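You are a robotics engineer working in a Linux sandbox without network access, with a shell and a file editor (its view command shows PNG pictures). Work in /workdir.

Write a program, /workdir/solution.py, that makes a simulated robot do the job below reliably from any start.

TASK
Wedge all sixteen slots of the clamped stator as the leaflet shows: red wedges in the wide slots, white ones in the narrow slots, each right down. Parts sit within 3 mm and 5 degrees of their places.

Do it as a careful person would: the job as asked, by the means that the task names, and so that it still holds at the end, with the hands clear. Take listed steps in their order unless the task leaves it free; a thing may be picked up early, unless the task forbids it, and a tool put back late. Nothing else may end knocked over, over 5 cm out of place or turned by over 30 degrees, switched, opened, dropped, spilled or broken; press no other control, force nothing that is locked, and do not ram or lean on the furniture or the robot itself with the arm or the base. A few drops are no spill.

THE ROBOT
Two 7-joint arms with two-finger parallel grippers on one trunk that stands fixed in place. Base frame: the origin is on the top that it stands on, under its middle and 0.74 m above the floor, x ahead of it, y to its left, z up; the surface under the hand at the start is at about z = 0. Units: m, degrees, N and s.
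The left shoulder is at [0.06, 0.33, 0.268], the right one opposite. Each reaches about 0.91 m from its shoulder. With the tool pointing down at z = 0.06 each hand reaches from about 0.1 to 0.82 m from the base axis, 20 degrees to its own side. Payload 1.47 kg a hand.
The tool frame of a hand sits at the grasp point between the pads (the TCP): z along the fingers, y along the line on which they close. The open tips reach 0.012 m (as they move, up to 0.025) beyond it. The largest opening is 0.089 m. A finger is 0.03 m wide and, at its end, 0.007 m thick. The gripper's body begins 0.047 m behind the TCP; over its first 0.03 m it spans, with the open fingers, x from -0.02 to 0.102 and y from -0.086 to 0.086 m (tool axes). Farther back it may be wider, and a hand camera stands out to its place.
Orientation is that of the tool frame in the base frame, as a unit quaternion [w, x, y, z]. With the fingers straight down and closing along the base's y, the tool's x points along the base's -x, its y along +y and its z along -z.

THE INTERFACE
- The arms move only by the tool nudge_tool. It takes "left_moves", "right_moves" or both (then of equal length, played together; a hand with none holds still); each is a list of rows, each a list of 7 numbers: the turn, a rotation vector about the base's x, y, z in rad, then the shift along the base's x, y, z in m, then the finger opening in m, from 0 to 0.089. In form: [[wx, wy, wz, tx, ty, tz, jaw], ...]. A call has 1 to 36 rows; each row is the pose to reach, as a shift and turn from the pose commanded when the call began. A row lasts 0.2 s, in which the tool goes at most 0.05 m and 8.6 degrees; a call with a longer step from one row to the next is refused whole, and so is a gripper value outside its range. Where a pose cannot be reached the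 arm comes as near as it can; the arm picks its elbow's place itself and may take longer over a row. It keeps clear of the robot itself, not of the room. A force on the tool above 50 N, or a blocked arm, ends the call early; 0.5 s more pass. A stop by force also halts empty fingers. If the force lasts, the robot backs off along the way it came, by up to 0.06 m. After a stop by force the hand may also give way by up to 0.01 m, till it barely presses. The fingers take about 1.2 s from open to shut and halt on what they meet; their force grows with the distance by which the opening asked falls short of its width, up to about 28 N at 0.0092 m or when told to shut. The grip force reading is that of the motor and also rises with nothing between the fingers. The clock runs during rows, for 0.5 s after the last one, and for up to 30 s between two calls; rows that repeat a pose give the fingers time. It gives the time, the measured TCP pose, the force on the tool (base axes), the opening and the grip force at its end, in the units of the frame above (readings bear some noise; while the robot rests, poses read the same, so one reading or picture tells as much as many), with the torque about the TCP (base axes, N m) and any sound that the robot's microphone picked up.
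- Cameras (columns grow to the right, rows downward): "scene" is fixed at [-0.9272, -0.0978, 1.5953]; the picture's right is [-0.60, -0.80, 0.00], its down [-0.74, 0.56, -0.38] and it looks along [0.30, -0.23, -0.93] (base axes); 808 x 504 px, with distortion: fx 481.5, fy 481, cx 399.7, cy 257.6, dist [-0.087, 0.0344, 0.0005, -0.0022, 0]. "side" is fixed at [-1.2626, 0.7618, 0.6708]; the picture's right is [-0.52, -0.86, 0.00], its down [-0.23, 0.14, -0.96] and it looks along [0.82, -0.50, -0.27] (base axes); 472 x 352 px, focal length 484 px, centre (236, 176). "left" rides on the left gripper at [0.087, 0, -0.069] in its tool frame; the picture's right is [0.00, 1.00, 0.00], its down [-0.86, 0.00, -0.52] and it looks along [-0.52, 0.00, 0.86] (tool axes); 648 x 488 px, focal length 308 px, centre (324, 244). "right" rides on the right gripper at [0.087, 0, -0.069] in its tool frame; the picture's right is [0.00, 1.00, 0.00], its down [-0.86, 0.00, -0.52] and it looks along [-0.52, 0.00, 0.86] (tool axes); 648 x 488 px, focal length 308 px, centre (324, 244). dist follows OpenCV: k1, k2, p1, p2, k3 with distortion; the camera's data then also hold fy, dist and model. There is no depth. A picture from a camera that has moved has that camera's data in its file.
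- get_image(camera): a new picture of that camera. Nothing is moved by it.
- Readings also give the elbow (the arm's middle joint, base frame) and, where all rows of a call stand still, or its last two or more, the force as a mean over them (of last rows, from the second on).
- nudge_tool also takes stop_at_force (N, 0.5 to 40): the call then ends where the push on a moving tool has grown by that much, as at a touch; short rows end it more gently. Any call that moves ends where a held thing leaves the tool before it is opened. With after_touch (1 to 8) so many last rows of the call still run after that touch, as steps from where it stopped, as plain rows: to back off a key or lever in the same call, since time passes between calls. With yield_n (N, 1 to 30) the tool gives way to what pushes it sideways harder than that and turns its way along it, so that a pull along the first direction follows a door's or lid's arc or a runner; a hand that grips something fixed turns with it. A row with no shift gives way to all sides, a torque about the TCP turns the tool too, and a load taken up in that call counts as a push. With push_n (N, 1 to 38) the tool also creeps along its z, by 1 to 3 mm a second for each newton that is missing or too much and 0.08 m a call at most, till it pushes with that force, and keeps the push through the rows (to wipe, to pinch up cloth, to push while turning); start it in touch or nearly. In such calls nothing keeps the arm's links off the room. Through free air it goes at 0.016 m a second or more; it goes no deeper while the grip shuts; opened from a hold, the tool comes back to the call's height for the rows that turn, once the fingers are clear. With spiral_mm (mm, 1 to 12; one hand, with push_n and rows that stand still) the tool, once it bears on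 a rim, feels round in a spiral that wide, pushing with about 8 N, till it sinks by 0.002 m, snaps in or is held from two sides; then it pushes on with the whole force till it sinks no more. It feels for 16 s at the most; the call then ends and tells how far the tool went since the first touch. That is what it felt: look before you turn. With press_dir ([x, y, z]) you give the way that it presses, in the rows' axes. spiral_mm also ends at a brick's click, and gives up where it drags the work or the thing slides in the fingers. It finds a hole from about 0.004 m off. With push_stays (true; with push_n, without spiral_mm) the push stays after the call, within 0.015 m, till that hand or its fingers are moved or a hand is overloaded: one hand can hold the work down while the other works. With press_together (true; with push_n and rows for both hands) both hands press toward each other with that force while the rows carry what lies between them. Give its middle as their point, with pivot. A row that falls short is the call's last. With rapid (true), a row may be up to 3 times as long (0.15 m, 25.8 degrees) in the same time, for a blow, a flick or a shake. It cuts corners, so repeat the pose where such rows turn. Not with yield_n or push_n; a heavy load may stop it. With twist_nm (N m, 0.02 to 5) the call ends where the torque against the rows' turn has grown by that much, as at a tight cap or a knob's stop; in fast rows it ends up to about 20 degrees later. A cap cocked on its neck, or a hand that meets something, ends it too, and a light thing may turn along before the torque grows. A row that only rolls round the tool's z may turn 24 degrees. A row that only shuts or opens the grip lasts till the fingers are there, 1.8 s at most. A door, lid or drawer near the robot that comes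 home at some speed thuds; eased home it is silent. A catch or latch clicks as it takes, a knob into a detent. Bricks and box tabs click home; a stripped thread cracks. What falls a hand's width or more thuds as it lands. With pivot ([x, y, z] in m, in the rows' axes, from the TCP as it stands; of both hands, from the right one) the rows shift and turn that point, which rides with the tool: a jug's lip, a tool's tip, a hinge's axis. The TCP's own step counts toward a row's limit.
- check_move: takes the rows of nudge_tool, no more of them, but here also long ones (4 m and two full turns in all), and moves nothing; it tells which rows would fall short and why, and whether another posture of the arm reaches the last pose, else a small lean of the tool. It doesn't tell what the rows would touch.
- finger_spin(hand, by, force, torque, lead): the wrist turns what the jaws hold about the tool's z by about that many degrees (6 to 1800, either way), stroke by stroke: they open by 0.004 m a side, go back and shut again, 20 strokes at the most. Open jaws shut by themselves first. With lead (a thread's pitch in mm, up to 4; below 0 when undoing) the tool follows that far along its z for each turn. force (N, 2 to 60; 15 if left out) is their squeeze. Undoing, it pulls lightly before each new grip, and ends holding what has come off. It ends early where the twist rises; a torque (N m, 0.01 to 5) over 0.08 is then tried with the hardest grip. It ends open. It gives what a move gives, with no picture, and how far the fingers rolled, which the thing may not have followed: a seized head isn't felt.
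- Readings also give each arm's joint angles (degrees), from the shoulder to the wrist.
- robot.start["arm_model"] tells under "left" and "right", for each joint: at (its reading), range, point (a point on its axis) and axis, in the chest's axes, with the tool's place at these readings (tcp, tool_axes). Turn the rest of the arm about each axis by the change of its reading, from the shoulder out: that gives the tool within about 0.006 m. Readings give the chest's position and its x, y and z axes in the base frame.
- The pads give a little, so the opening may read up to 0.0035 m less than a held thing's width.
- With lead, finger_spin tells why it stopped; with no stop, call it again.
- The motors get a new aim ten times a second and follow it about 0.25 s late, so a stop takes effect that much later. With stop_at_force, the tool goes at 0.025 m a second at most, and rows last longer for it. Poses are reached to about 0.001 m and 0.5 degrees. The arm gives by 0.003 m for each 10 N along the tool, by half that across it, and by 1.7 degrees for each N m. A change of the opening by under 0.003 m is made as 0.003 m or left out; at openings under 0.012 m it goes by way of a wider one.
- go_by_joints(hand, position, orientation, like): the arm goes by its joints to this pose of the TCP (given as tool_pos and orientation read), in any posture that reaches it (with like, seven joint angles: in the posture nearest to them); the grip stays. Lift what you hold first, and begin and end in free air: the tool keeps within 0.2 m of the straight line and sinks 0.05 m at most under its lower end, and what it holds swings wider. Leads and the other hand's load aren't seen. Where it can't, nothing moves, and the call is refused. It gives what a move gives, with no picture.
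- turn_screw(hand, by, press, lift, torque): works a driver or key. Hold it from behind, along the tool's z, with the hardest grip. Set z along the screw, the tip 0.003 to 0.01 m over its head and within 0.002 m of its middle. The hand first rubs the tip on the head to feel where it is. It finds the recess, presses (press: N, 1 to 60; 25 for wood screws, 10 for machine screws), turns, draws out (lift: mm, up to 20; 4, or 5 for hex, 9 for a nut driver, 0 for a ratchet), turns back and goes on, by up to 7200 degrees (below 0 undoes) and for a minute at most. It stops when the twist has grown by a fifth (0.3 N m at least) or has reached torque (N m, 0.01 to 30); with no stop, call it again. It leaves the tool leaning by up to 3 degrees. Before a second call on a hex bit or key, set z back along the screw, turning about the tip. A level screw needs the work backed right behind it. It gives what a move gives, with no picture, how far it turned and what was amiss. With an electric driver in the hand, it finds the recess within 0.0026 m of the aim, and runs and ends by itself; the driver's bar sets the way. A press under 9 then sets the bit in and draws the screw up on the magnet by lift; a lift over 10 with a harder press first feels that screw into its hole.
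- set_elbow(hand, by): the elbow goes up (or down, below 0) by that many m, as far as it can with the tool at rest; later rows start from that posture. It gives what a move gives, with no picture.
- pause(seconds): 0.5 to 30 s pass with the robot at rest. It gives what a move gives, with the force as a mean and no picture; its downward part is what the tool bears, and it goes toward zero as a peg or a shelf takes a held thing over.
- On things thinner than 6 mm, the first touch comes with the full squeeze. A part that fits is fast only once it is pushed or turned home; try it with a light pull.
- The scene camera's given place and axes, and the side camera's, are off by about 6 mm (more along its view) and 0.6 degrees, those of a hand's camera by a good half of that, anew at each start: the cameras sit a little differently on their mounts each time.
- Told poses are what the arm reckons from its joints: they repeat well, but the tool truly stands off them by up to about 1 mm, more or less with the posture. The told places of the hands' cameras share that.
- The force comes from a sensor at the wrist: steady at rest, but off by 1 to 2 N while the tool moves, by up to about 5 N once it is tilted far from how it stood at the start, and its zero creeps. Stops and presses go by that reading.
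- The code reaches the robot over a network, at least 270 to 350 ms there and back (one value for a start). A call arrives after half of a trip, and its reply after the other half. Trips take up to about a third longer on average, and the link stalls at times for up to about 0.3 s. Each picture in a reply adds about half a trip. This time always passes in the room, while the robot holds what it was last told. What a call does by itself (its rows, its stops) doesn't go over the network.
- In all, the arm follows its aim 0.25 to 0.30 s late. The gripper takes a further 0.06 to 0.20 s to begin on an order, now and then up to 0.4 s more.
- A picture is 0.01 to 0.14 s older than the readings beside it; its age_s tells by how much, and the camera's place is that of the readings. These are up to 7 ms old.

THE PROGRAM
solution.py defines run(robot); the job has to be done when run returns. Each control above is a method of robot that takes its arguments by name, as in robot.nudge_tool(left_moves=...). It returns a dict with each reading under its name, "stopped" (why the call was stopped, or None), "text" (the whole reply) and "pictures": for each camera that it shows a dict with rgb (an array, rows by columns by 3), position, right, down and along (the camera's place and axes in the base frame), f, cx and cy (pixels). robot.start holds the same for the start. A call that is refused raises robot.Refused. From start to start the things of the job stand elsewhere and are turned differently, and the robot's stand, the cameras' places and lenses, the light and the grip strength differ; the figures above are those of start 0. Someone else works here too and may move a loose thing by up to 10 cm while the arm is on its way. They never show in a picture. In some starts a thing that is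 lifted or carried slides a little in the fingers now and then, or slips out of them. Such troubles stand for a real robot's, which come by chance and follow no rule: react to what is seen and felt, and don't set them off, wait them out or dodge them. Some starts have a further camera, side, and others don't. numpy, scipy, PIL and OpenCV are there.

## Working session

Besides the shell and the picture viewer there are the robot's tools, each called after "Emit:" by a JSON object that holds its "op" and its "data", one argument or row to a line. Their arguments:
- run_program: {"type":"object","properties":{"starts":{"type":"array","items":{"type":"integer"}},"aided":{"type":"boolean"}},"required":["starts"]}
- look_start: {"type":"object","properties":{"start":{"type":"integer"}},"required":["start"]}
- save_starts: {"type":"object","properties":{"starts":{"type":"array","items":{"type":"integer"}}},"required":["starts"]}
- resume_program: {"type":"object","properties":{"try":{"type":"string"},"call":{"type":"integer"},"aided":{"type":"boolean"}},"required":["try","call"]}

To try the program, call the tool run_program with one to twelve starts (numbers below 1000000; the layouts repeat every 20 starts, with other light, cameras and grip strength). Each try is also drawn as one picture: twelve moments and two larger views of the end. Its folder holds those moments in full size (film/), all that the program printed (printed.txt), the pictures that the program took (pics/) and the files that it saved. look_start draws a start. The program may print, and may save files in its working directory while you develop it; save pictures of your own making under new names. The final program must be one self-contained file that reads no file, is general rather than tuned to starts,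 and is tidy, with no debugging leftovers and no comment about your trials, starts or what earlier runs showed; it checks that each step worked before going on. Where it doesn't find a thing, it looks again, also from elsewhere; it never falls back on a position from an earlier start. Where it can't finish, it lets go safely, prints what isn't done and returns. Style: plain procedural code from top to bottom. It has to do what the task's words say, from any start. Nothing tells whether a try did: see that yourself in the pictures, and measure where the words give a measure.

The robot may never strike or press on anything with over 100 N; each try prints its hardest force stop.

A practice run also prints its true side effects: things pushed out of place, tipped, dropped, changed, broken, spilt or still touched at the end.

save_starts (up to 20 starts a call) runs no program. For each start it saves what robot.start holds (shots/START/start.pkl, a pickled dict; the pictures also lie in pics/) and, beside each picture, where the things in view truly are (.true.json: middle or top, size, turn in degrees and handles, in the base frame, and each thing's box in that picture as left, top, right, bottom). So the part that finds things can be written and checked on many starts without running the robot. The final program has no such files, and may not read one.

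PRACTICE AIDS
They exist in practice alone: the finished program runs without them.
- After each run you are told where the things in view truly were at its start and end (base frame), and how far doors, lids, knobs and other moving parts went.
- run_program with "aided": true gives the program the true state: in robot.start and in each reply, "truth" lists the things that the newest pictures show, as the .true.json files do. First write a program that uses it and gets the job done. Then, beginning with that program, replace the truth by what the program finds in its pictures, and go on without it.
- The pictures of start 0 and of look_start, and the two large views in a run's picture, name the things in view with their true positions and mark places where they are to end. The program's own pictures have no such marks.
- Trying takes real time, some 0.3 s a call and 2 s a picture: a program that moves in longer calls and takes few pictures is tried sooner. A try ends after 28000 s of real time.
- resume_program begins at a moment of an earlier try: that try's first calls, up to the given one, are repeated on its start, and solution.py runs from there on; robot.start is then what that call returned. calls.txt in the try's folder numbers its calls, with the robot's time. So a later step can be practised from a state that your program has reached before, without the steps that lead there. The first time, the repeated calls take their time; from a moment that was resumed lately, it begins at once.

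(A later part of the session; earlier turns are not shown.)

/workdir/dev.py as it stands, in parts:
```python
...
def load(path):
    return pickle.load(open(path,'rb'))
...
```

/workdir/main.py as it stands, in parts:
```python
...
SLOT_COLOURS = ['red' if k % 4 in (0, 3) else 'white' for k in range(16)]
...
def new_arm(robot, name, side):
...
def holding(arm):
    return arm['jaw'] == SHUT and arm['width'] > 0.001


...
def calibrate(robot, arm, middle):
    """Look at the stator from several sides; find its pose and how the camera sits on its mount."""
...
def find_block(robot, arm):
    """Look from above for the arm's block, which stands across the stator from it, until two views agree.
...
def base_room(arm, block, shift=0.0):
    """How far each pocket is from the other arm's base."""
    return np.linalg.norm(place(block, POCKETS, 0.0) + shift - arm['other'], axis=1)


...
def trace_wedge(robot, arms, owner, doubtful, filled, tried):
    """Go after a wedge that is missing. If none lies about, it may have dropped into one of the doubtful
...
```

```bash
cd /workdir; for s in 100 101 102 103 104 105 106 107 108 109; do echo $s $(wc -l < runs/025_start$s/calls.txt) $(tail -1 runs/025_start$s/calls.txt | cut -c1-80); done; head -30 runs/025_start107/calls.txt | cut -c1-200; ls runs/025_start107
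```

```text
100 233 233 622.6 s go_by_joints
101 240 240 674.3 s go_by_joints
102 238 238 614.9 s go_by_joints
103 236 236 631.9 s go_by_joints
104 233 233 628.1 s go_by_joints
105 234 234 645.5 s go_by_joints
106 224 224 592.2 s go_by_joints
107 519 519 1414.9 s go_by_joints
108 229 229 607.7 s go_by_joints
109 228 228 613.3 s go_by_joints
1 1.4 s nudge_tool
2 3.6 s go_by_joints
3 5.2 s nudge_tool
4 7.3 s go_by_joints
5 11.2 s nudge_tool
6 11.5 s get_image
7 15.6 s nudge_tool
8 16.0 s get_image
9 18.0 s nudge_tool
10 19.8 s go_by_joints
11 22.9 s nudge_tool
12 23.3 s get_image
13 26.5 s nudge_tool
14 26.9 s get_image
15 30.9 s nudge_tool
16 31.2 s get_image
17 34.6 s nudge_tool
18 35.0 s get_image
19 38.5 s nudge_tool
20 38.9 s get_image
21 42.0 s nudge_tool
22 42.4 s get_image
23 47.7 s nudge_tool
24 48.0 s get_image
25 51.4 s nudge_tool
26 51.8 s get_image
27 55.6 s nudge_tool
28 57.9 s nudge_tool
29 60.4 s go_by_joints
30 63.8 s go_by_joints
calls.txt
film
film.png
pics
printed.txt
solution.py
```

View /workdir/runs/025_start107/film.png

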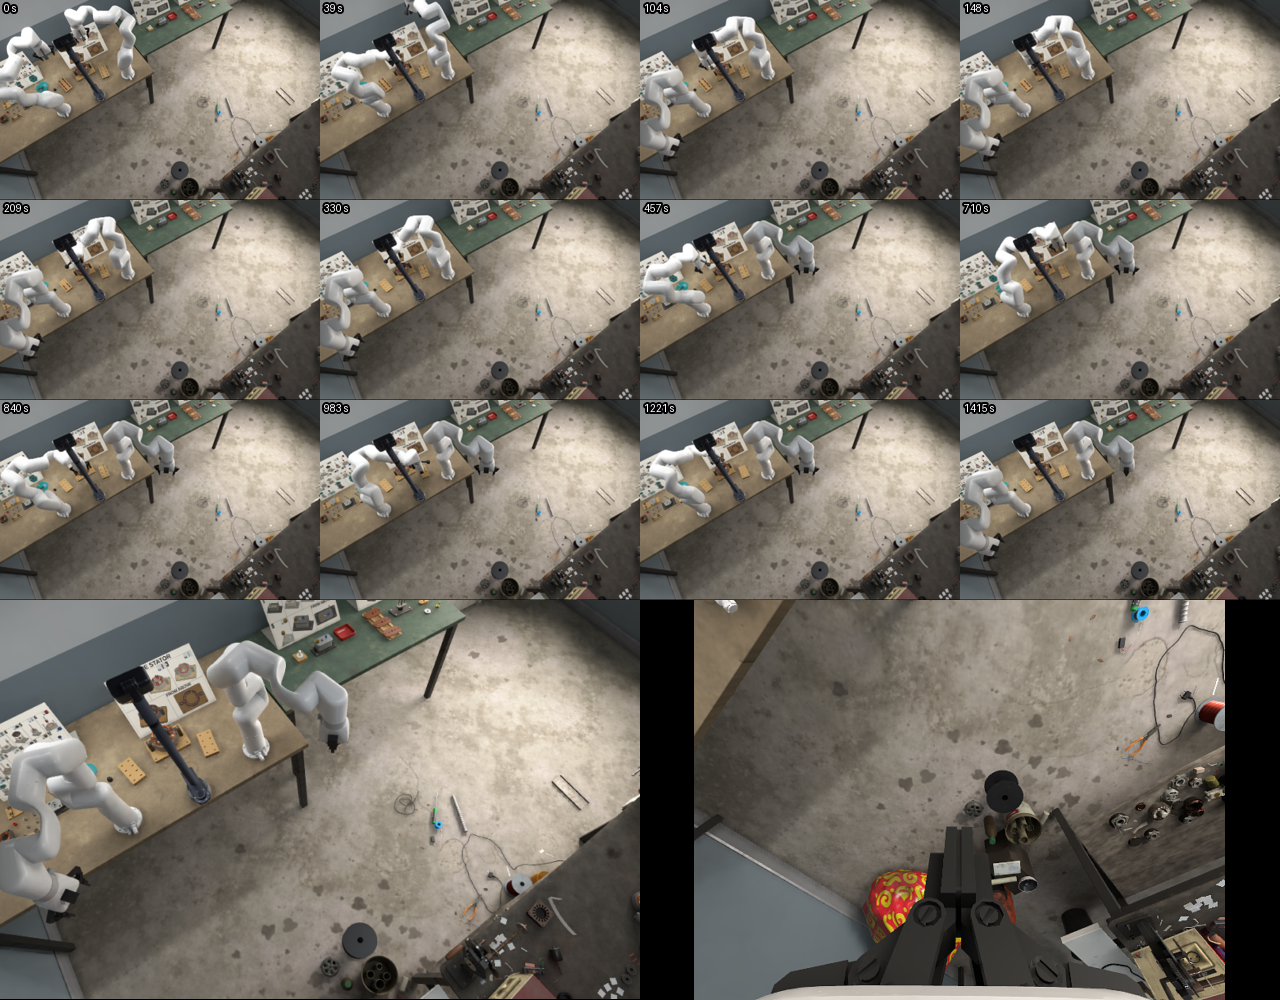

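```bash
cd /workdir; ls runs/025_start107/pics | tr '\n' ' '; echo; ls runs/025_start107/film; grep -n go_by_joints runs/025_start107/calls.txt | tr '\n' ';' ; echo; cat build.sh; cat hooks.py | head -80; cat x10.py; cat t36.py
```

```text
000_left.json 000_left.png 000_right.json 000_right.png 000_scene.json 000_scene.png 000_side.json 000_side.png 008_right.json 008_right.png 010_left.json 010_left.png 015_left.json 015_left.png 018_left.json 018_left.png 021_left.json 021_left.png 023_left.json 023_left.png 026_left.json 026_left.png 028_left.json 028_left.png 031_left.json 031_left.png 033_left.json 033_left.png 043_right.json 043_right.png 045_right.json 045_right.png 048_right.json 048_right.png 050_right.json 050_right.png 053_right.json 053_right.png 055_right.json 055_right.png 058_right.json 058_right.png 060_right.json 060_right.png 065_right.json 065_right.png 071_right.json 071_right.png 078_right.json 078_right.png 085_right.json 085_right.png 091_right.json 091_right.png 097_right.json 097_right.png 104_right.json 104_right.png 110_right.json 110_right.png 117_right.json 117_right.png 122_right.json 122_right.png 129_right.json 129_right.png 134_right.json 134_right.png 141_right.json 141_right.png 146_right.json 146_right.png 152_right.json 152_right.png 158_right.json 158_right.png 164_right.json 164_right.png 176_left.json 176_left.png 182_left.json 182_left.png 188_left.json 188_left.png 193_left.json 193_left.png 196_left.json 196_left.png 198_left.json 198_left.png 200_left.json 200_left.png 202_left.json 202_left.png 204_left.json 204_left.png 207_left.json 207_left.png 209_left.json 209_left.png 211_left.json 211_left.png 213_left.json 213_left.png 216_left.json 216_left.png 218_left.json 218_left.png 220_left.json 220_left.png 222_left.json 222_left.png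 224_left.json 224_left.png 227_left.json 227_left.png 229_left.json 229_left.png 237_left.json 237_left.png 239_left.json 239_left.png 241_left.json 241_left.png 243_left.json 243_left.png 245_left.json 245_left.png 247_left.json 247_left.png 250_left.json 250_left.png 252_left.json 252_left.png 254_left.json 254_left.png 256_left.json 256_left.png 258_left.json 258_left.png 260_left.json 260_left.png 263_left.json 263_left.png 265_left.json 265_left.png 267_left.json 267_left.png 269_left.json 269_left.png 271_left.json 271_left.png 280_left.json 280_left.png 282_left.json 282_left.png 284_left.json 284_left.png 286_left.json 286_left.png 289_left.json 289_left.png 291_left.json 291_left.png 293_left.json 293_left.png 295_left.json 295_left.png 297_left.json 297_left.png 299_left.json 299_left.png 302_left.json 302_left.png 304_left.json 304_left.png 306_left.json 306_left.png 308_left.json 308_left.png 310_left.json 310_left.png 312_left.json 312_left.png 314_left.json 314_left.png 317_left.json 317_left.png 319_left.json 319_left.png 321_left.json 321_left.png 323_left.json 323_left.png 325_left.json 325_left.png 327_left.json 327_left.png 329_left.json 329_left.png 331_left.json 331_left.png 340_left.json 340_left.png 342_left.json 342_left.png 344_left.json 344_left.png 346_left.json 346_left.png 348_left.json 348_left.png 351_left.json 351_left.png 353_left.json 353_left.png 355_left.json 355_left.png 357_left.json 357_left.png 359_left.json 359_left.png 361_left.json 361_left.png 363_left.json 363_left.png 365_left.json 365_left.png 368_left.json 368_left.png 370_left.json 370_left.png 372_left.json 372_left.png 374_left.json 374_left.png 376_left.json 376_left.png 378_left.json 378_left.png 380_left.json 380_left.png 382_left.json 382_left.png 385_left.json 385_left.png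 387_left.json 387_left.png 389_left.json 389_left.png 391_left.json 391_left.png 398_left.json 398_left.png 404_left.json 404_left.png 409_left.json 409_left.png 414_left.json 414_left.png 419_left.json 419_left.png 425_left.json 425_left.png 430_left.json 430_left.png 435_left.json 435_left.png 440_left.json 440_left.png 446_left.json 446_left.png 451_left.json 451_left.png 456_left.json 456_left.png 463_left.json 463_left.png 469_left.json 469_left.png 474_left.json 474_left.png 476_left.json 476_left.png 478_left.json 478_left.png 480_left.json 480_left.png 482_left.json 482_left.png 485_left.json 485_left.png 487_left.json 487_left.png 489_left.json 489_left.png 491_left.json 491_left.png 493_left.json 493_left.png 495_left.json 495_left.png 497_left.json 497_left.png 499_left.json 499_left.png 501_left.json 501_left.png 503_left.json 503_left.png 505_left.json 505_left.png 507_left.json 507_left.png 520_left.json 520_left.png 522_left.json 522_left.png 524_left.json 524_left.png 526_left.json 526_left.png 528_left.json 528_left.png 530_left.json 530_left.png 532_left.json 532_left.png 535_left.json 535_left.png 537_left.json 537_left.png 562_right.json 562_right.png 575_left.json 575_left.png 
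00_0s.png
01_39s.png
02_104s.png
03_148s.png
04_209s.png
05_330s.png
06_457s.png
07_710s.png
08_840s.png
09_983s.png
10_1221s.png
11_1415s.png
2:2 3.6 s go_by_joints;4:4 7.3 s go_by_joints;10:10 19.8 s go_by_joints;29:29 60.4 s go_by_joints;30:30 63.8 s go_by_joints;31:31 67.2 s go_by_joints;132:132 340.9 s go_by_joints;133:133 344.4 s go_by_joints;134:134 347.9 s go_by_joints;136:136 353.3 s go_by_joints;137:137 356.7 s go_by_joints;488:488 1323.7 s go_by_joints;489:489 1327.1 s go_by_joints;498:498 1353.6 s go_by_joints;499:499 1357.0 s go_by_joints;500:500 1360.4 s go_by_joints;507:507 1380.7 s go_by_joints;508:508 1384.1 s go_by_joints;509:509 1387.5 s go_by_joints;511:511 1392.1 s go_by_joints;512:512 1394.7 s go_by_joints;517:517 1409.5 s go_by_joints;518:518 1412.1 s go_by_joints;519:519 1414.9 s go_by_joints;
#!/bin/bash
cd /workdir
{ cat main.py; echo "_WRAP='jaw_room0 plan_drag make_room calibrate find_block take_wedge insert_wedge press_home filled_slots spot_strays lay_down hand_over fetch_stray'.split()"; [ -n "$1" ] && cat $1; cat hooks.py; } > solution.py
python3 -m py_compile solution.py


# ---- practice hooks
import pickle as _pk, traceback as _tb, sys as _sys
np.set_printoptions(precision=4, suppress=True, linewidth=200)
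_L = {'n': 0, 'k': 0, 'truth': None, 'f': None}
def _log(*a):
    with open('log.txt', 'a') as f:
        print(*a, file=f)
class _R:
    def __init__(s, r):
        s.r, s.start, s.Refused = r, r.start, r.Refused
    def __getattr__(s, name):
        def call(**kw):
            rep = getattr(s.r, name)(**kw)
            _L['n'] += 1
            fr = _sys._getframe(1); st = []
            while fr and len(st) < 4:
                st.append(fr.f_code.co_name); fr = fr.f_back
            who = '<'.join(n for n in st if n not in ('move', 'look', '_look', 'w', 'run', '_run'))
            if name == 'get_image':
                _L['pic'] = rep['pictures'][kw['camera']]; _L['truth'] = rep.get('truth')
                _log(_L['n'], 'image', kw['camera'], who)
            else:
                h = kw.get('hand') or ('left' if 'left_moves' in kw else 'right')
                extra = [l for l in rep['text'].split('\n') if not l.startswith(('clock', 'left_', 'right_', 'chest', 'left joints', 'right joints', 'head pan'))]
                if name == 'check_move':
                    _log(_L['n'], name, who, rep['text'][:300]); return rep
                _L['truth'] = rep.get('truth') or _L['truth']
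                _log(_L['n'], rep.get('clock'), name[:5], h[0], who, rep.get(h + '_tool_pos'), 'F', rep.get(h + '_ft_force'), 'w', rep.get(h + '_width'), [int(a) for a in rep.get(h + '_joint angles', [])], (rep['stopped'] or '')[:160], ' '.join(extra)[:400] if not rep['stopped'] else '')
            return rep
        return call
_print0 = print
def print(*a, **k):
    _print0(*a, **k)
    if 'file' not in k: _log('PRINT', *a)
_look0 = look
def look(robot, arm):
    v = _look0(robot, arm)
    _pk.dump((_L['pic'], dict(arm, pockets=list(arm['pockets'])), _L['truth'], _sys._getframe(1).f_code.co_name), open(f"v{_L['n']:04d}.pkl", 'wb'))
    if _L['truth']:
        odd = [(t['name'][:4], t['centre'], t['yaw'], t['tilt']) for t in _L['truth'] if t['name'].endswith('wedge') and not (t['tilt'] <= 7 and (abs(t['centre'][2] - 0.026) < 0.001 or abs(t['centre'][2] - 0.052) < 0.0015))]
        if odd: _log('      truth', odd)
    return v
def _wrap(name):
    f = globals()[name]
    def w(*a, **k):
        r = f(*a, **k)
        if name == 'fit_outline': _log('      fit', a[1], r[0] * [1000, 1000, 57.3, 1000], round(r[1], 2))
        elif name == 'calibrate': _log('      calibrated', a[1]['stator'] * [1000, 1000, 57.3, 1000], a[1]['mount'] * [1000, 1000, 1000, 57.3, 57.3, 57.3])
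        elif name == 'plan_grasps': _log('       plan', len(r), r[:1], 'offset', [local(g[0], a[1]) for g in r[:1]])
        elif name == 'spot_strays': _log('       spot', [(round(float(x), 2), np.round(b, 3).tolist()) for x, b in sorted(r, key=lambda p: -p[0])[:4]])
        elif name == 'find_block': _log('       block', a[1]['block'], a[1]['colour'])
        else: _log('      ', name, '->', r)
        return r
    globals()[name] = w
for _n in _WRAP:
    if _n in globals(): _wrap(_n)
_pu0 = pick_up
def pick_up(robot, arm, pose, opening, tips):
    _log('       plan', pose, round(opening, 4), round(tips, 4), 'offset', arm['offset'])
    _pu0(robot, arm, pose, opening, tips)
_run0 = run
def run(robot):
    r = _R(robot)
    try:
        (_TEST if '_TEST' in globals() else _run0)(r)
    except Exception:
        _log(_tb.format_exc()); raise
    finally:
        if _L['truth']: _pk.dump(_L['truth'], open('truth.pkl', 'wb'))
_ph1 = press_home
def press_home(robot, arm, slot):
    r = _ph1(robot, arm, slot)
    mouth, out, _ = slot_pose(arm, arm['stator'], slot)
    way = 1 if round(arm['stator'][0], 1) < 0.31 and arm['stator'][0] < 0.3 else -1
    pressed = arm['pos'] - 0.0012 * UP
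    move(robot, arm, pressed, pressed + way * 0.002 * out, step=0.001)
    _log('WIPE', way, arm['force'], arm['force'] @ out)
    return r
def _errs(robot, arm):
    truth = robot.get_image(camera=arm['name']).get('truth') or []
    c = np.round(np.array(arm['stator'][:2]) / 0.005) * 0.005; out = {}
    for t in truth:
        if t['name'].endswith('wedge') and t['centre'][2] > 0.045 and t['centre'][2] < 0.1:
            d = np.array(t['centre'][:2]) - c; k = round((np.degrees(np.arctan2(d[1], d[0])) - 11.25) / 22.5)
            s = round((11.25 + 22.5 * k - np.degrees(arm['stator'][2]) - 11.25) / 22.5) % 16
            out[s] = ((t['yaw'] - (11.25 + 22.5 * k + 90) + 90) % 180 - 90, t['centre'][2])
    return out
_ph0 = press_home
def press_home(robot, arm, slot):
    z = arm['aim'][2]
    a = _errs(robot, arm)
    r = _ph0(robot, arm, slot)
    f = arm['force'].tolist()
    move(robot, arm, at(arm['aim'], z))
    b = _errs(robot, arm)
    _log('YAW', (slot, a, b, f))
    return r
import glob,ast,sys,numpy as np
A=[];B=[]
for f in sorted(glob.glob(f'runs/{sys.argv[1]}_*/log.txt')):
    H={}
    for l in open(f):
        if l.startswith('YAW'):
            slot,a,b,F=eval(l[4:].replace('np.float64',''))
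            for d in (a,b):
                for k,v in d.items(): H.setdefault(k,[]).append(v)
            if slot%4 in (1,2) and slot in a and slot in b: A.append(a[slot][0]); B.append(b[slot][0])
    if len(sys.argv)>2:
        print(f[5:17])
        for k in sorted(H):
            if k%4 in (1,2): print('  ',k,H[k][0][1],' '.join(f'{v[0]:.2f}' for i,v in enumerate(H[k]) if i<2 or v[0]!=H[k][i-1][0]))
print('released',np.sort(np.abs(A))[::-1][:12],np.std(A),len(A)); print('pressed',np.sort(np.abs(B))[::-1][:12],np.std(B))
```

```bash
cd /workdir; cat > mont.py <<'E'
import sys,cv2,numpy as np
d=sys.argv[1]; names=sys.argv[2:]
import glob
ims=[]
for n in names:
    f=glob.glob(f'{d}/pics/{int(n):03d}_*.png')[0]
    im=cv2.imread(f); im=cv2.resize(im,(486,366),interpolation=cv2.INTER_AREA); cv2.putText(im,n,(5,22),0,0.8,(0,255,255),2); ims.append(im)
while len(ims)%4: ims.append(0*ims[0])
cv2.imwrite('m.png',np.vstack([np.hstack(ims[i:i+4]) for i in range(0,len(ims),4)]))
E
python3 mont.py runs/025_start107 176 182 188 193 196 198 200 207 222 229 237 391
```

```text
(no output)
```

View /workdir/m.png

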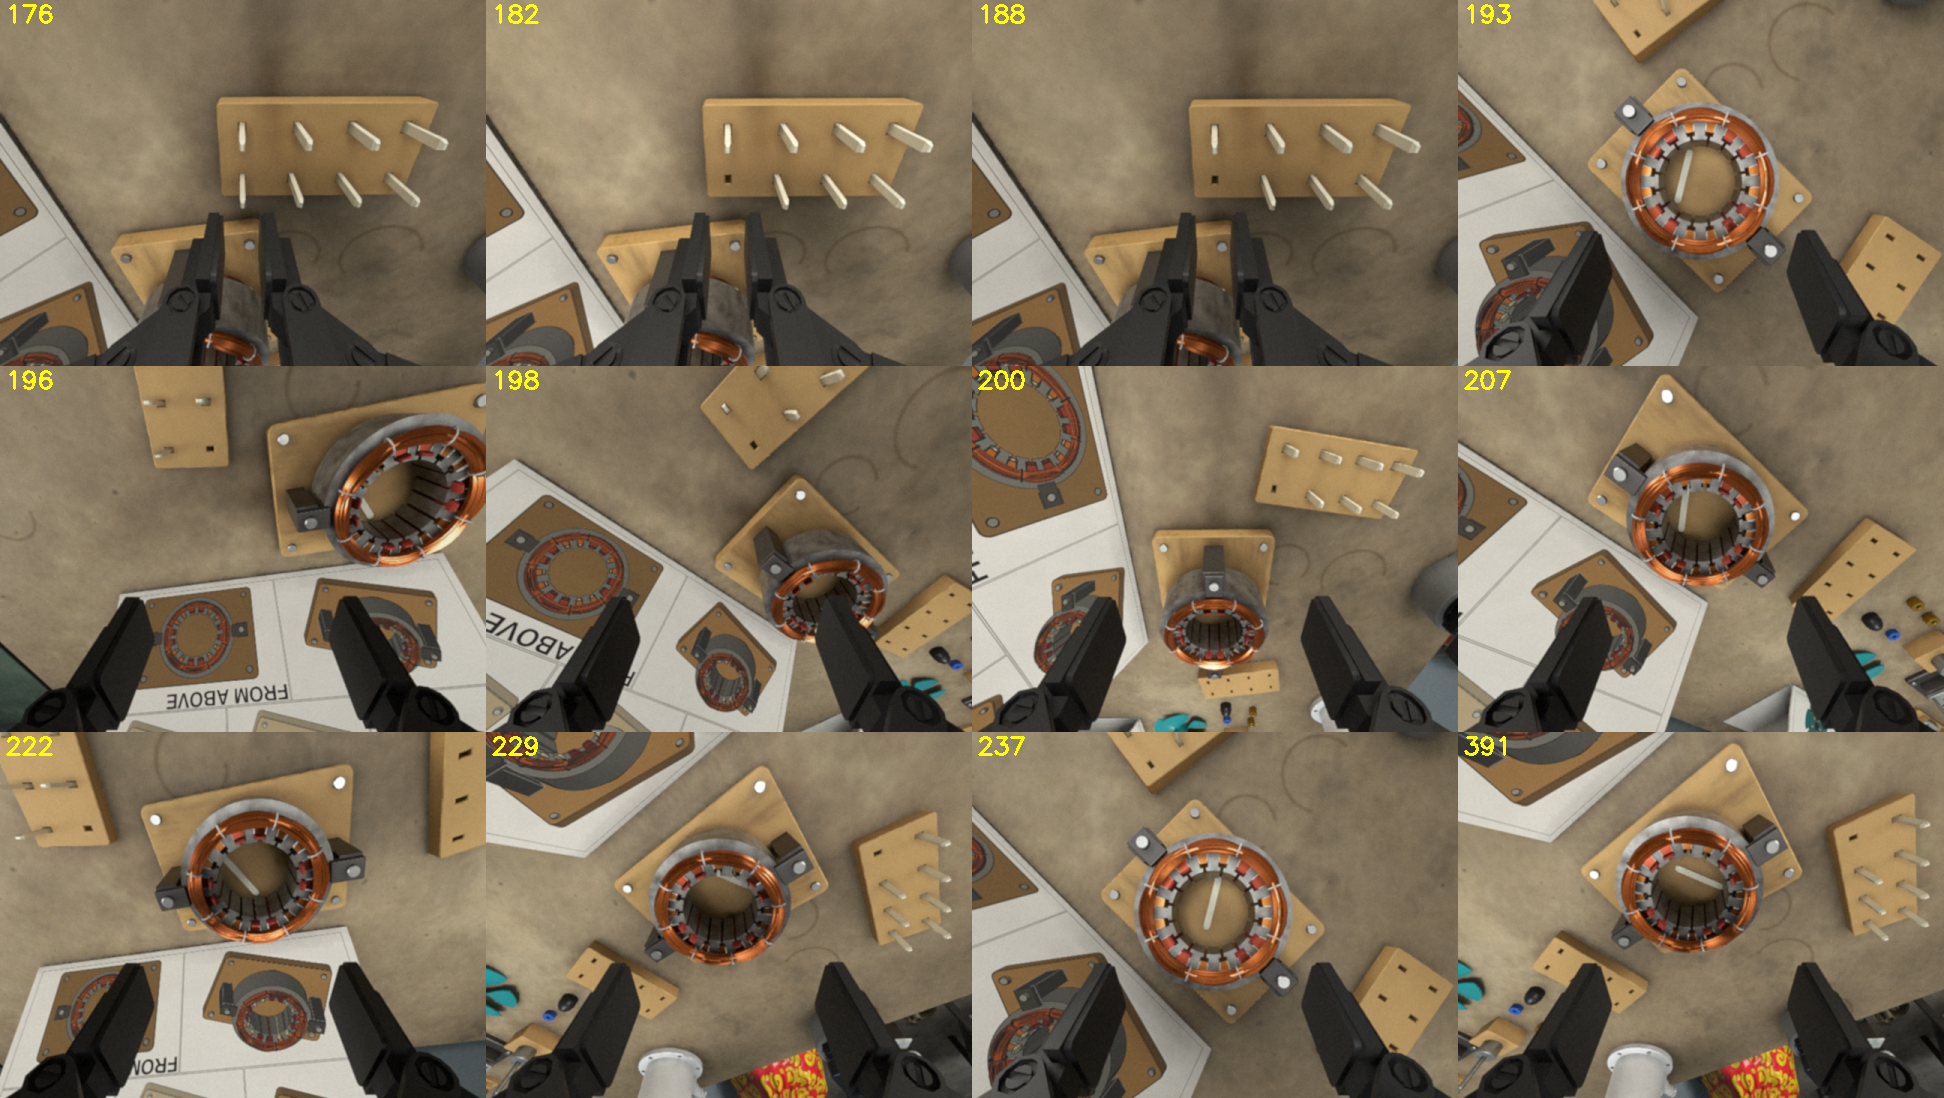

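```bash
cd /workdir; python3 mont.py runs/025_start107 271 280 331 340 398 474 491 507 520 532 562 575; sed -n '180,200p;225,260p' runs/025_start107/calls.txt | tr '\n' ';'
```

```text
180 464.6 s get_image;181 475.2 s nudge_tool;182 475.6 s get_image;183 478.9 s nudge_tool;184 479.2 s get_image;185 482.5 s nudge_tool;186 482.9 s get_image;187 486.4 s nudge_tool;188 486.8 s get_image;189 495.8 s nudge_tool;190 501.4 s nudge_tool;191 502.7 s nudge_tool;192 505.4 s nudge_tool;193 507.1 s nudge_tool;194 511.6 s nudge_tool;195 512.0 s get_image;196 515.7 s nudge_tool;197 516.1 s get_image;198 519.3 s nudge_tool;199 519.7 s get_image;200 523.0 s nudge_tool;225 588.9 s get_image;226 592.4 s nudge_tool;227 592.7 s get_image;228 601.3 s nudge_tool;229 607.0 s nudge_tool;230 609.1 s nudge_tool;231 610.4 s nudge_tool;232 612.1 s nudge_tool;233 614.8 s nudge_tool;234 618.9 s nudge_tool;235 619.3 s get_image;236 623.0 s nudge_tool;237 623.4 s get_image;238 626.3 s nudge_tool;239 626.6 s get_image;240 629.9 s nudge_tool;241 630.3 s get_image;242 633.8 s nudge_tool;243 634.1 s get_image;244 643.7 s nudge_tool;245 644.1 s get_image;246 647.4 s nudge_tool;247 647.7 s get_image;248 650.6 s nudge_tool;249 651.0 s get_image;250 654.5 s nudge_tool;251 654.9 s get_image;252 666.3 s nudge_tool;253 666.7 s get_image;254 670.0 s nudge_tool;255 670.4 s get_image;256 673.7 s nudge_tool;257 674.1 s get_image;258 677.6 s nudge_tool;259 677.9 s get_image;260 688.1 s nudge_tool;
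```

View /workdir/m.png

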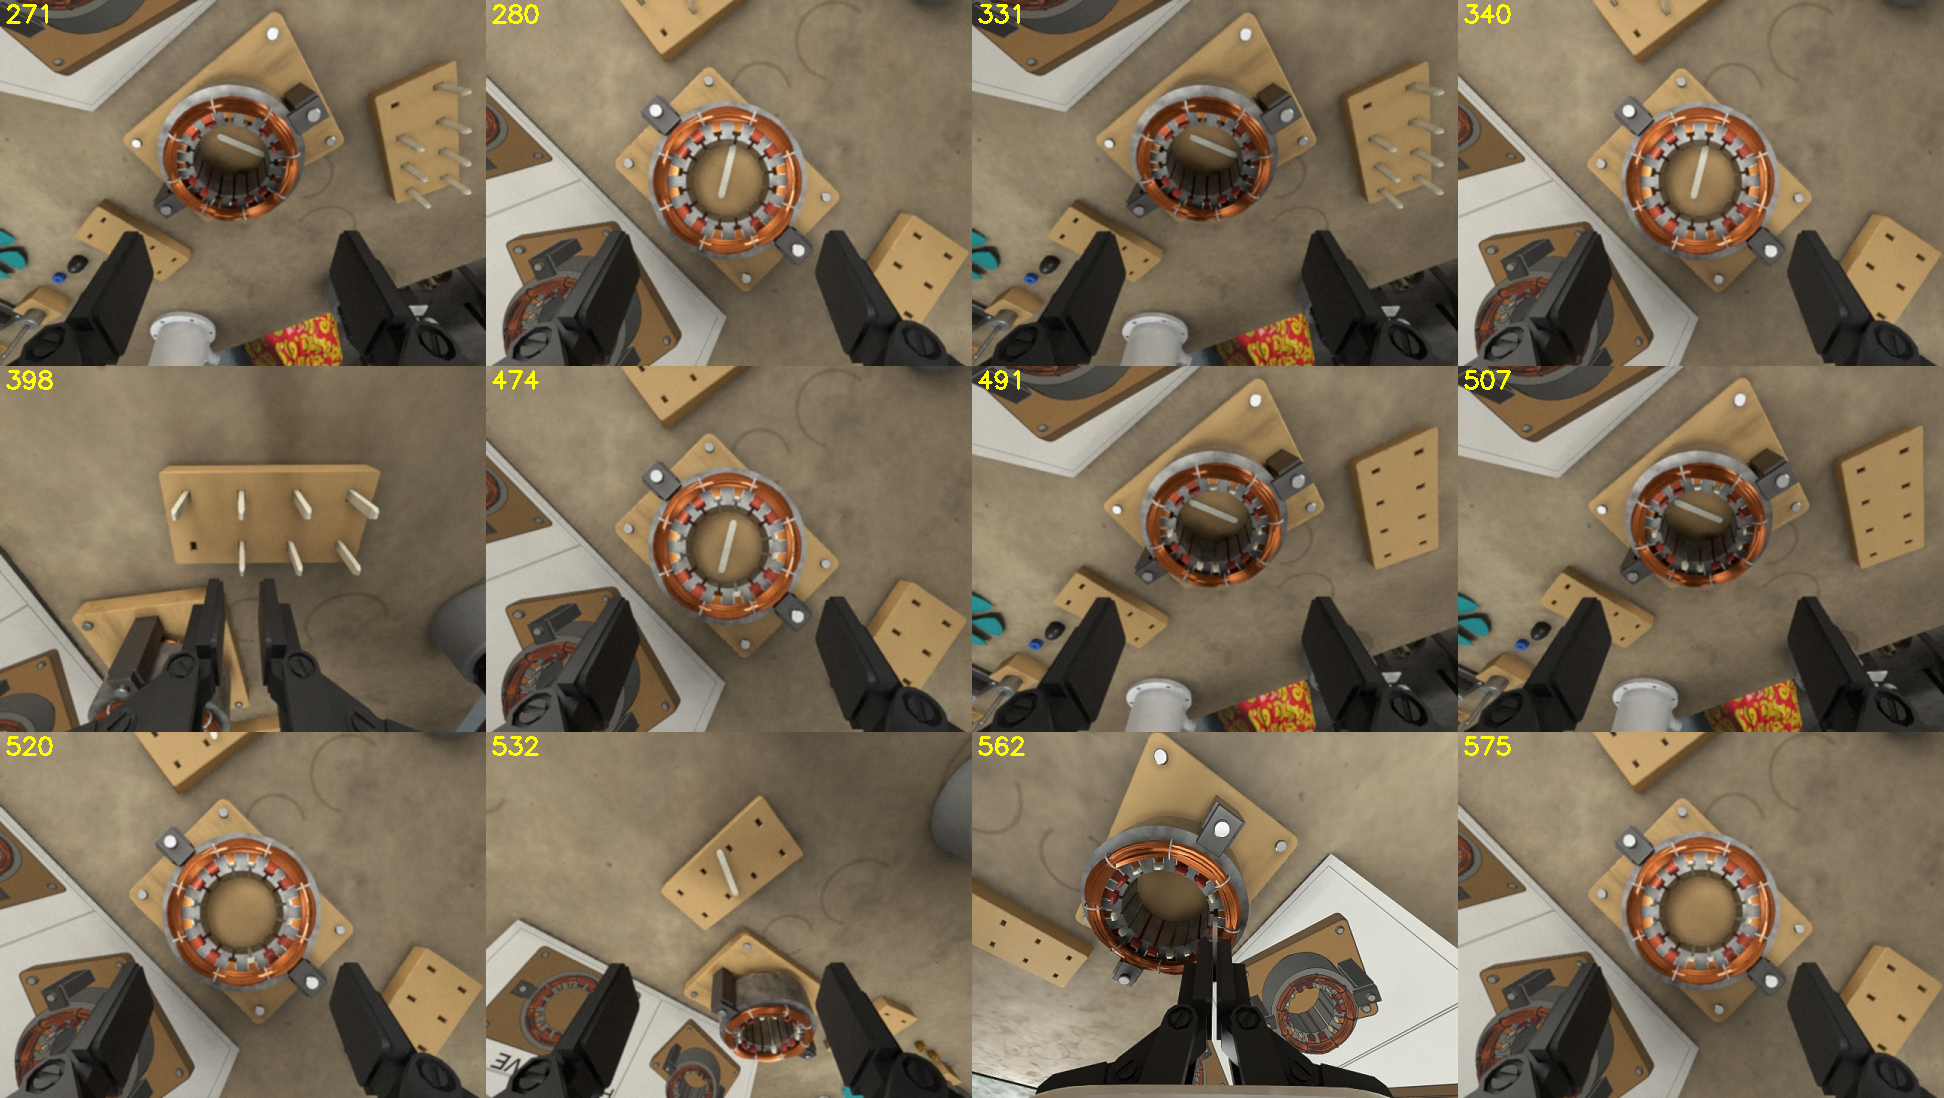

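```bash
cd /workdir; ./build.sh; cat lg story; cat runs/028_start105/log.txt | grep -n -E "truth|spot|plan|fetch_stray|make_room|lay_down|hand_over" | cut -c1-230 | awk '!s[substr($0,index($0,":"))]++' | head -70
```

```text
#!/bin/bash
sed 's/head pan, tilt: \[[^]]*\]//' runs/$1/log.txt | grep -vE "${2:-^$}" | cut -c1-${3:-300}
#!/bin/bash
sed 's/head pan, tilt: \[[^]]*\]//' runs/$1/log.txt | awk '/DROP/{c=1} c' | grep -E "DROP|PRINT|plan|pick_up<|drag<|XXfind_strays ->|out of reach|left the tool|hand_over ->|lay_down ->|truth|passed|[0-9]{2} N" | grep -v "look_round" | grep -vE "go_by|swing|travel<(pick_up|drag)" | awk '/truth/{ if ($0 ~ /, 0\.1[01][0-9]?\], [-0-9.]*, [0-9]\)/ || $0==last) next; last=$0} /pick_up</{n++; if(n%4==2||n%4==3) next} {print}' | sed -E 's/<fetch_stray//; s/<wedge_slots//; s/: the commanded pose.*//; s/; the commanded pose.*//; s/the force on the tool changed by as much as was asked/touch/; s/ \[-?[0-9]+(, -?[0-9]+){6}\]//; s/array//g; s/np.float64//g; s/([0-9]\.[0-9]{4})[0-9]+/\1/g; s/stopped in row [0-9]+ \([a-z]+ hand\)//; s/ +/ /g' | cut -c1-${2:-150}
61:      truth [('wide', [0.362, 0.018, 0.11], -78.0, 0)]
81:      truth [('wide', [0.332, 0.047, 0.11], -11.0, 0)]
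109:      truth [('wide', [0.263, 0.202, 0.022], -22.0, 90)]
137:       spot [(0.62, [0.262, 0.203, 0.019, 0.547, -0.837, 0.0]), (0.62, [0.262, 0.203, 0.019, 0.549, -0.836, 0.0]), (0.62, [0.262, 0.203, 0.019, 0.551, -0.835, 0.0])]
138:108 250.7 nudge r travel<look_round<fetch_stray [0.2619, 0.2022, 0.18] F [-0.3, 0.0, 0.4] w 0.0888 [33, 27, 43, 97, -20, 63, -107]  
139:109 image right look_round<fetch_stray
141:110 253.9 nudge r travel<look_round<fetch_stray [0.2617, 0.203, 0.18] F [-0.3, -0.2, 0.0] w 0.0888 [39, 25, 35, 96, -16, 63, -60]  
142:111 image right look_round<fetch_stray
144:112 257.2 nudge r travel<look_round<fetch_stray [0.2625, 0.2028, 0.18] F [-0.7, -0.1, 0.3] w 0.0888 [46, 23, 27, 96, -12, 62, -12]  
145:113 image right look_round<fetch_stray
147:114 260.6 nudge r travel<look_round<fetch_stray [0.2619, 0.2022, 0.18] F [-0.1, -0.2, 0.0] w 0.0888 [52, 22, 19, 96, -8, 62, 39]  
148:115 image right look_round<fetch_stray
150:       spot [(0.62, [0.264, 0.202, 0.019, -0.543, 0.84, 0.0]), (0.62, [0.264, 0.202, 0.019, -0.542, 0.841, 0.0])]
151:       plan [0.2539 0.2171 5.2868] 0.018 0.013 offset [0.018 0.   ]
153:117 274.1 nudge r pick_up<pick_up<fetch_stray [0.2536, 0.2171, 0.0434] F [-0.2, -1.1, 1.0] w 0.018 [47, 37, 26, 100, -22, 47, -38] stopped in row 26 (right hand): the force on the tool changed by as much as was asked; the comm
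154:118 276.2 nudge r pick_up<pick_up<fetch_stray [0.2544, 0.2178, 0.0432] F [-0.3, -0.3, 0.1] w 0.0028 [47, 38, 26, 100, -22, 47, -38]  
155:119 278.3 nudge r pick_up<pick_up<fetch_stray [0.2543, 0.2174, 0.0629] F [-0.3, -0.1, 0.3] w 0.0028 [46, 35, 27, 100, -21, 49, -38]  
156:120 280.8 nudge r pick_up<pick_up<fetch_stray [0.2544, 0.2169, 0.16] F [-0.7, -0.3, -0.1] w 0.0028 [44, 27, 31, 95, -16, 61, -42]  
157:121 284.6 nudge r travel<hand_over [0.3401, -0.0, 0.1794] F [-0.5, 0.1, 0.1] w 0.0028 [17, -4, 31, 129, 3, 54, -132]  
158:122 286.9 nudge r travel<hand_over [0.3403, -0.0, 0.2798] F [-0.4, 0.0, -0.1] w 0.0028 [17, -9, 29, 117, 5, 71, -135]  
159:123 290.4 nudge r travel<hand_over [0.3404, -0.0004, 0.2799] F [-0.1, 0.7, -0.4] w 0.0028 [3, -46, 59, 150, -29, 28, -93]  
160:124 291.7 nudge l swing<unpark<hand_over [-0.3443, 0.4768, 0.4002] F [-0.5, 0.1, -0.4] w 0.0888 [-153, -7, -6, 97, 0, 90, -119]  
161:125 294.3 go_by l swing<unpark<hand_over [0.1357, 0.7532, 0.3997] F [-0.9, 0.0, -0.6] w 0.0888 [-76, -7, -2, 97, 0, 90, -119]  
162:126 297.0 go_by l swing<unpark<hand_over [0.4901, 0.329, 0.3995] F [-0.2, -0.1, -0.4] w 0.0888 [0, -7, 0, 97, 0, 90, -119]  
163:127 301.5 nudge l hand_over<fetch_stray [0.4108, 0.001, 0.3595] F [-0.9, 0.0, -0.6] w 0.018 [21, 25, 18, 63, 12, 115, -137]  
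164:128 305.3 nudge l hand_over<fetch_stray [0.3857, 0.0002, 0.3165] F [-1.0, -0.4, -0.5] w 0.018 [20, 18, 19, 80, 13, 105, -139]  
165:129 307.4 nudge l hand_over<fetch_stray [0.3857, 0.0001, 0.3163] F [-1.0, -1.3, -0.5] w 0.0032 [20, 18, 19, 80, 13, 105, -139]  
166:130 310.1 nudge r hand_over<fetch_stray [0.3143, -0.0004, 0.2953] F [0.2, 1.0, -0.5] w 0.018 [10, -47, 56, 149, -27, 33, -94]  
167:131 312.2 nudge l hand_over<fetch_stray [0.4104, 0.001, 0.359] F [-0.7, -0.5, -0.6] w 0.0028 [20, 25, 19, 64, 11, 115, -137]  
168:132 315.1 nudge r hand_over<fetch_stray [0.3139, -0.16, 0.2946] F [-0.4, 0.1, 0.1] w 0.018 [31, -34, 1, 136, 1, 77, -147]  
169:133 317.2 nudge l hand_over<fetch_stray [0.4104, 0.1607, 0.3599] F [-0.9, -0.5, -0.5] w 0.0028 [11, -17, 11, 112, 3, 84, -157]  
170:       hand_over -> None
171:       fetch_stray -> None
178:      truth [('wide', [0.287, 0.017, 0.11], -101.0, 180)]
199:      truth [('wide', [0.288, 0.017, 0.052], -101.0, 179)]
206:      truth [('wide', [0.29, 0.002, 0.11], -78.0, 0), ('wide', [0.288, 0.017, 0.052], -101.0, 179)]
224:      truth [('wide', [0.289, 0.017, 0.052], -101.0, 180)]
231:      truth [('wide', [0.318, -0.026, 0.11], -11.0, 0), ('wide', [0.289, 0.017, 0.052], -101.0, 180)]
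255:      truth [('wide', [0.206, 0.07, 0.002], -16.0, 90), ('wide', [0.289, 0.017, 0.052], -101.0, 180)]
284:       spot [(0.65, [0.207, 0.07, 0.001, 0.271, 0.963, 0.0]), (0.65, [0.207, 0.07, 0.001, 0.273, 0.962, 0.0])]
285:214 523.9 nudge r travel<look_round<fetch_stray [0.2065, 0.0698, 0.1802] F [0.0, -0.3, -0.4] w 0.0888 [75, -5, -5, 130, 0, 54, -119]  
286:215 image right look_round<fetch_stray
288:216 527.6 nudge r travel<look_round<fetch_stray [0.207, 0.0697, 0.1799] F [-0.3, 0.2, -0.2] w 0.0888 [72, -5, -2, 130, 0, 54, -70]  
289:217 image right look_round<fetch_stray
291:218 531.3 nudge r travel<look_round<fetch_stray [0.2063, 0.07, 0.1794] F [-0.3, 0.0, -0.1] w 0.0888 [68, -4, 1, 130, 0, 54, -20]  
292:219 image right look_round<fetch_stray
294:220 535.1 nudge r travel<look_round<fetch_stray [0.2064, 0.0696, 0.1802] F [-0.5, 0.1, -0.1] w 0.0888 [65, -5, 4, 130, 0, 54, 34]  
295:221 image right look_round<fetch_stray
297:       spot [(0.7, [0.206, 0.07, 0.001, 0.278, 0.961, 0.0]), (0.7, [0.206, 0.07, 0.001, -0.275, -0.961, 0.0])]
298:       plan [0.2113 0.0874 4.4309] 0.018 -0.005 offset [ 0.018 -0.   ]
300:223 548.1 nudge r pick_up<pick_up<fetch_stray [0.211, 0.0873, 0.0253] F [-0.6, -0.4, 1.3] w 0.0176 [68, 16, 1, 134, 0, 28, -3] stopped in row 30 (right hand): the force on the tool changed by as much as was asked; the commande
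301:224 550.2 nudge r pick_up<pick_up<fetch_stray [0.211, 0.0873, 0.0253] F [-0.3, 0.1, 0.1] w 0.0084 [68, 16, 1, 134, 0, 29, -3]  
302:225 552.3 nudge r pick_up<pick_up<fetch_stray [0.211, 0.0875, 0.0457] F [-0.2, 0.2, -0.8] w 0.0084 [68, 13, 1, 134, 0, 32, -3]  
303:226 555.0 nudge r pick_up<pick_up<fetch_stray [0.2112, 0.0873, 0.1594] F [-0.4, 0.0, -0.3] w 0.0084 [67, 0, 2, 128, 0, 51, -3]  
304:227 559.8 nudge r travel<hand_over [0.3403, 0.0003, 0.1797] F [-0.2, 0.1, -0.6] w 0.0084 [58, -3, -8, 129, 0, 54, -129]  
305:228 562.1 nudge r travel<hand_over [0.3401, -0.0004, 0.2798] F [-0.2, 0.2, 0.0] w 0.0084 [57, -8, -7, 117, -1, 70, -129]  
306:229 565.6 nudge r travel<hand_over [0.3396, -0.0003, 0.2796] F [-0.1, 1.1, -0.8] w 0.0084 [53, -21, 16, 145, -68, 54, -67]  
307:230 566.9 nudge l swing<unpark<hand_over [-0.3442, 0.4775, 0.4003] F [-0.3, 0.2, -0.5] w 0.0 [-153, -7, -6, 97, 0, 90, -119]  
308:231 569.6 go_by l swing<unpark<hand_over [0.1349, 0.7536, 0.3999] F [-0.4, -0.1, -0.7] w 0.0 [-80, -7, 0, 96, 0, 91, -120]  
309:232 573.1 go_by l swing<unpark<hand_over [0.4895, 0.3304, 0.3999] F [-0.8, 0.1, -0.2] w 0.0 [0, -8, 0, 97, 0, 90, -120]  
310:233 577.0 nudge l hand_over<fetch_stray [0.4121, 0.0002, 0.3578] F [-0.6, -0.3, -0.5] w 0.018 [21, 25, 17, 63, 12, 115, -47]  
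311:234 581.5 nudge l hand_over<fetch_stray [0.3876, -0.0006, 0.3145] F [-1.2, 0.5, -0.7] w 0.018 [21, 18, 18, 80, 13, 105, -49]  
312:235 583.6 nudge l hand_over<fetch_stray [0.3875, -0.0007, 0.3145] F [-2.0, 0.6, -0.9] w 0.0028 [21, 18, 18, 80, 13, 105, -49]  
313:236 586.3 nudge r hand_over<fetch_stray [0.3139, 0.0001, 0.295] F [0.0, 1.1, -0.8] w 0.0176 [56, -24, 18, 145, -63, 57, -69]  
314:237 588.5 nudge l hand_over<fetch_stray [0.4119, 0.0001, 0.3576] F [-0.6, 0.1, -1.1] w 0.0028 [21, 25, 18, 63, 12, 115, -47]  
315:238 591.2 nudge r hand_over<fetch_stray [0.3138, -0.1601, 0.2947] F [-0.5, 0.1, -0.5] w 0.0176 [66, -38, -24, 136, -15, 80, -130]  
316:239 594.9 nudge l hand_over<fetch_stray [0.412, 0.1597, 0.358] F [-0.7, 0.1, -0.3] w 0.0028 [14, -17, 10, 112, 2, 83, -156]  
325:      truth [('wide', [0.361, 0.003, 0.11], 79.0, 0), ('wide', [0.289, 0.017, 0.052], -101.0, 180)]
356:      truth [('wide', [0.319, 0.047, 0.11], -168.0, 0), ('wide', [0.289, 0.017, 0.052], -101.0, 180)]
379:      truth [('wide', [0.333, -0.026, 0.11], -169.0, 0), ('wide', [0.289, 0.017, 0.052], -101.0, 180)]
```

Emit:
{"op": "run_program", "data": {
  "starts": [107],
  "aided": true
}}

```text
start 107: the program ran to its end; ended at 609 s after 226 calls; force stops 0; side effects: none; picture: runs/029_start107/film.png
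truly, at the start (base frame, m): wide wedge middle [0.229, 0.226, 0.026], turned -78.0 degrees; wide wedge middle [0.237, 0.189, 0.026], turned -78.0 degrees; wide wedge middle [0.264, 0.233, 0.026], turned -78.0 degrees; wide wedge middle [0.272, 0.196, 0.026], turned -78.0 degrees; wide wedge middle [0.3, 0.24, 0.026], turned -78.0 degrees; wide wedge middle [0.307, 0.203, 0.026], turned -78.0 degrees; narrow wedge middle [0.229, -0.133, 0.026], turned -98.0 degrees; wide wedge middle [0.335, 0.247, 0.026], turned -78.0 degrees; wide wedge middle [0.343, 0.21, 0.026], turned -78.0 degrees; narrow wedge middle [0.264, -0.138, 0.026], turned -98.0 degrees; narrow wedge middle [0.259, -0.176, 0.026], turned -98.0 degrees; stator leaflet middle [0.524, -0.1, 0.133], turned -91.0 degrees; wide wedge block middle [0.286, 0.218, 0.009], turned -78.0 degrees; narrow wedge block middle [0.208, -0.149, 0.009], turned -98.0 degrees; spinner nut middle [0.302, 0.322, 0.012], turned -90.0 degrees; small thumb nut middle [0.245, 0.337, 0.007], turned -90.0 degrees
truly, at the end (base frame, m): wide wedge middle [0.362, 0.003, 0.052], turned -102.0 degrees; wide wedge middle [0.333, -0.026, 0.052], turned 11.0 degrees; narrow wedge middle [0.294, -0.011, 0.052], turned -56.0 degrees; narrow wedge middle [0.356, -0.011, 0.052], turned 56.0 degrees; wide wedge middle [0.318, -0.026, 0.052], turned -11.0 degrees; wide wedge middle [0.288, 0.003, 0.052], turned -77.0 degrees; narrow wedge middle [0.294, 0.031, 0.052], turned -124.0 degrees; narrow wedge middle [0.346, -0.021, 0.052], turned -147.0 degrees; wide wedge middle [0.288, 0.018, 0.052], turned -101.0 degrees; wide wedge middle [0.318, 0.047, 0.052], turned 11.0 degrees; narrow wedge middle [0.346, 0.041, 0.052], turned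 -32.0 degrees; narrow wedge middle [0.304, -0.021, 0.052], turned -34.0 degrees; wide wedge middle [0.332, 0.047, 0.052], turned -13.0 degrees; wide wedge middle [0.362, 0.017, 0.052], turned -79.0 degrees; narrow wedge middle [0.356, 0.031, 0.052], turned -56.0 degrees; narrow wedge middle [0.304, 0.041, 0.052], turned -146.0 degrees
All eight red wedges are in and down.
All eight white wedges are in and down.
```

```bash
cd /workdir; cat > x11.py <<'E'
import pickle as _p
def _TEST(robot):
    s0 = _p.load(open('/workdir/shots/0/start.pkl', 'rb')) if 'arm_model' not in robot.start else None
    if s0: robot.start = dict(robot.start, arm_model=s0['arm_model'])
    r, l = new_arm(robot, 'right', -1), new_arm(robot, 'left', 1)
    r['parked'] = True
    calibrate(robot, l, np.array([0.325, 0.01, 0]))
    find_block(robot, l)
    r.update(stator=l['stator'], block=np.array([0.286, 0.218, np.radians(-78)]), colour='red', pockets=[])
    l['pockets'].remove(max(l['pockets'], key=base_room(l, l['block']).item))
    filled = {k for k in range(16) if SLOT_COLOURS[k] == 'red'}
    arms = [l, r]; tried = []
    for k in range(4):
        trace_wedge(robot, arms, l, set(), filled, tried)
        if any(holding(a) for a in arms): break
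E
ls shots | head -3; ./build.sh x11.py; sed -n '160,172p' runs/025_start107/calls.txt
```

```text
0
1
10
160 413.6 s get_image
161 416.8 s nudge_tool
162 417.2 s get_image
163 420.8 s nudge_tool
164 421.1 s get_image
165 430.4 s nudge_tool
166 430.7 s get_image
167 434.0 s nudge_tool
168 434.4 s get_image
169 437.7 s nudge_tool
170 438.1 s get_image
171 441.6 s nudge_tool
172 441.9 s get_image
```

Emit:
{"op": "resume_program", "data": {
  "try": "runs/025_start107",
  "call": 194,
  "aided": true
}}

```text
start 107: the program ran to its end; ended at 996 s after 175 calls; force stops 0; side effects: sw narrow6 is still touched; picture: runs/030_start107/film.png
truly, at the start (base frame, m): wide wedge middle [0.229, 0.226, 0.026], turned -78.0 degrees; wide wedge middle [0.237, 0.189, 0.026], turned -78.0 degrees; wide wedge middle [0.264, 0.233, 0.026], turned -78.0 degrees; wide wedge middle [0.272, 0.196, 0.026], turned -78.0 degrees; wide wedge middle [0.3, 0.24, 0.026], turned -78.0 degrees; wide wedge middle [0.307, 0.203, 0.026], turned -78.0 degrees; narrow wedge middle [0.229, -0.133, 0.026], turned -98.0 degrees; wide wedge middle [0.335, 0.247, 0.026], turned -78.0 degrees; wide wedge middle [0.343, 0.21, 0.026], turned -78.0 degrees; narrow wedge middle [0.264, -0.138, 0.026], turned -98.0 degrees; narrow wedge middle [0.259, -0.176, 0.026], turned -98.0 degrees; stator leaflet middle [0.524, -0.1, 0.133], turned -91.0 degrees; wide wedge block middle [0.286, 0.218, 0.009], turned -78.0 degrees; narrow wedge block middle [0.208, -0.149, 0.009], turned -98.0 degrees; spinner nut middle [0.302, 0.322, 0.012], turned -90.0 degrees; small thumb nut middle [0.245, 0.337, 0.007], turned -90.0 degrees
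truly, at the end (base frame, m): wide wedge middle [0.362, 0.003, 0.052], turned -101.0 degrees; wide wedge middle [0.318, -0.027, 0.052], turned -10.0 degrees; narrow wedge middle [0.157, -0.122, 0.026], turned -98.0 degrees; narrow wedge middle [0.152, -0.16, 0.026], turned -98.0 degrees; wide wedge middle [0.332, -0.027, 0.052], turned 11.0 degrees; wide wedge middle [0.288, 0.003, 0.052], turned -77.0 degrees; narrow wedge middle [0.193, -0.128, 0.026], turned -98.0 degrees; narrow wedge middle [0.187, -0.165, 0.026], turned -98.0 degrees; wide wedge middle [0.288, 0.018, 0.052], turned -101.0 degrees; wide wedge middle [0.318, 0.047, 0.052], turned 10.0 degrees; narrow wedge middle [0.229, -0.133, 0.026], turned -98.0 degrees; narrow wedge middle [0.223, -0.171, 0.026], turned -98.0 degrees; wide wedge middle [0.332, 0.047, 0.052], turned -12.0 degrees; wide wedge middle [0.361, 0.018, 0.052], turned -79.0 degrees; narrow wedge middle [0.328, 0.007, 0.136], turned -60.0 degrees; narrow wedge middle [0.259, -0.176, 0.026], turned -98.0 degrees
```

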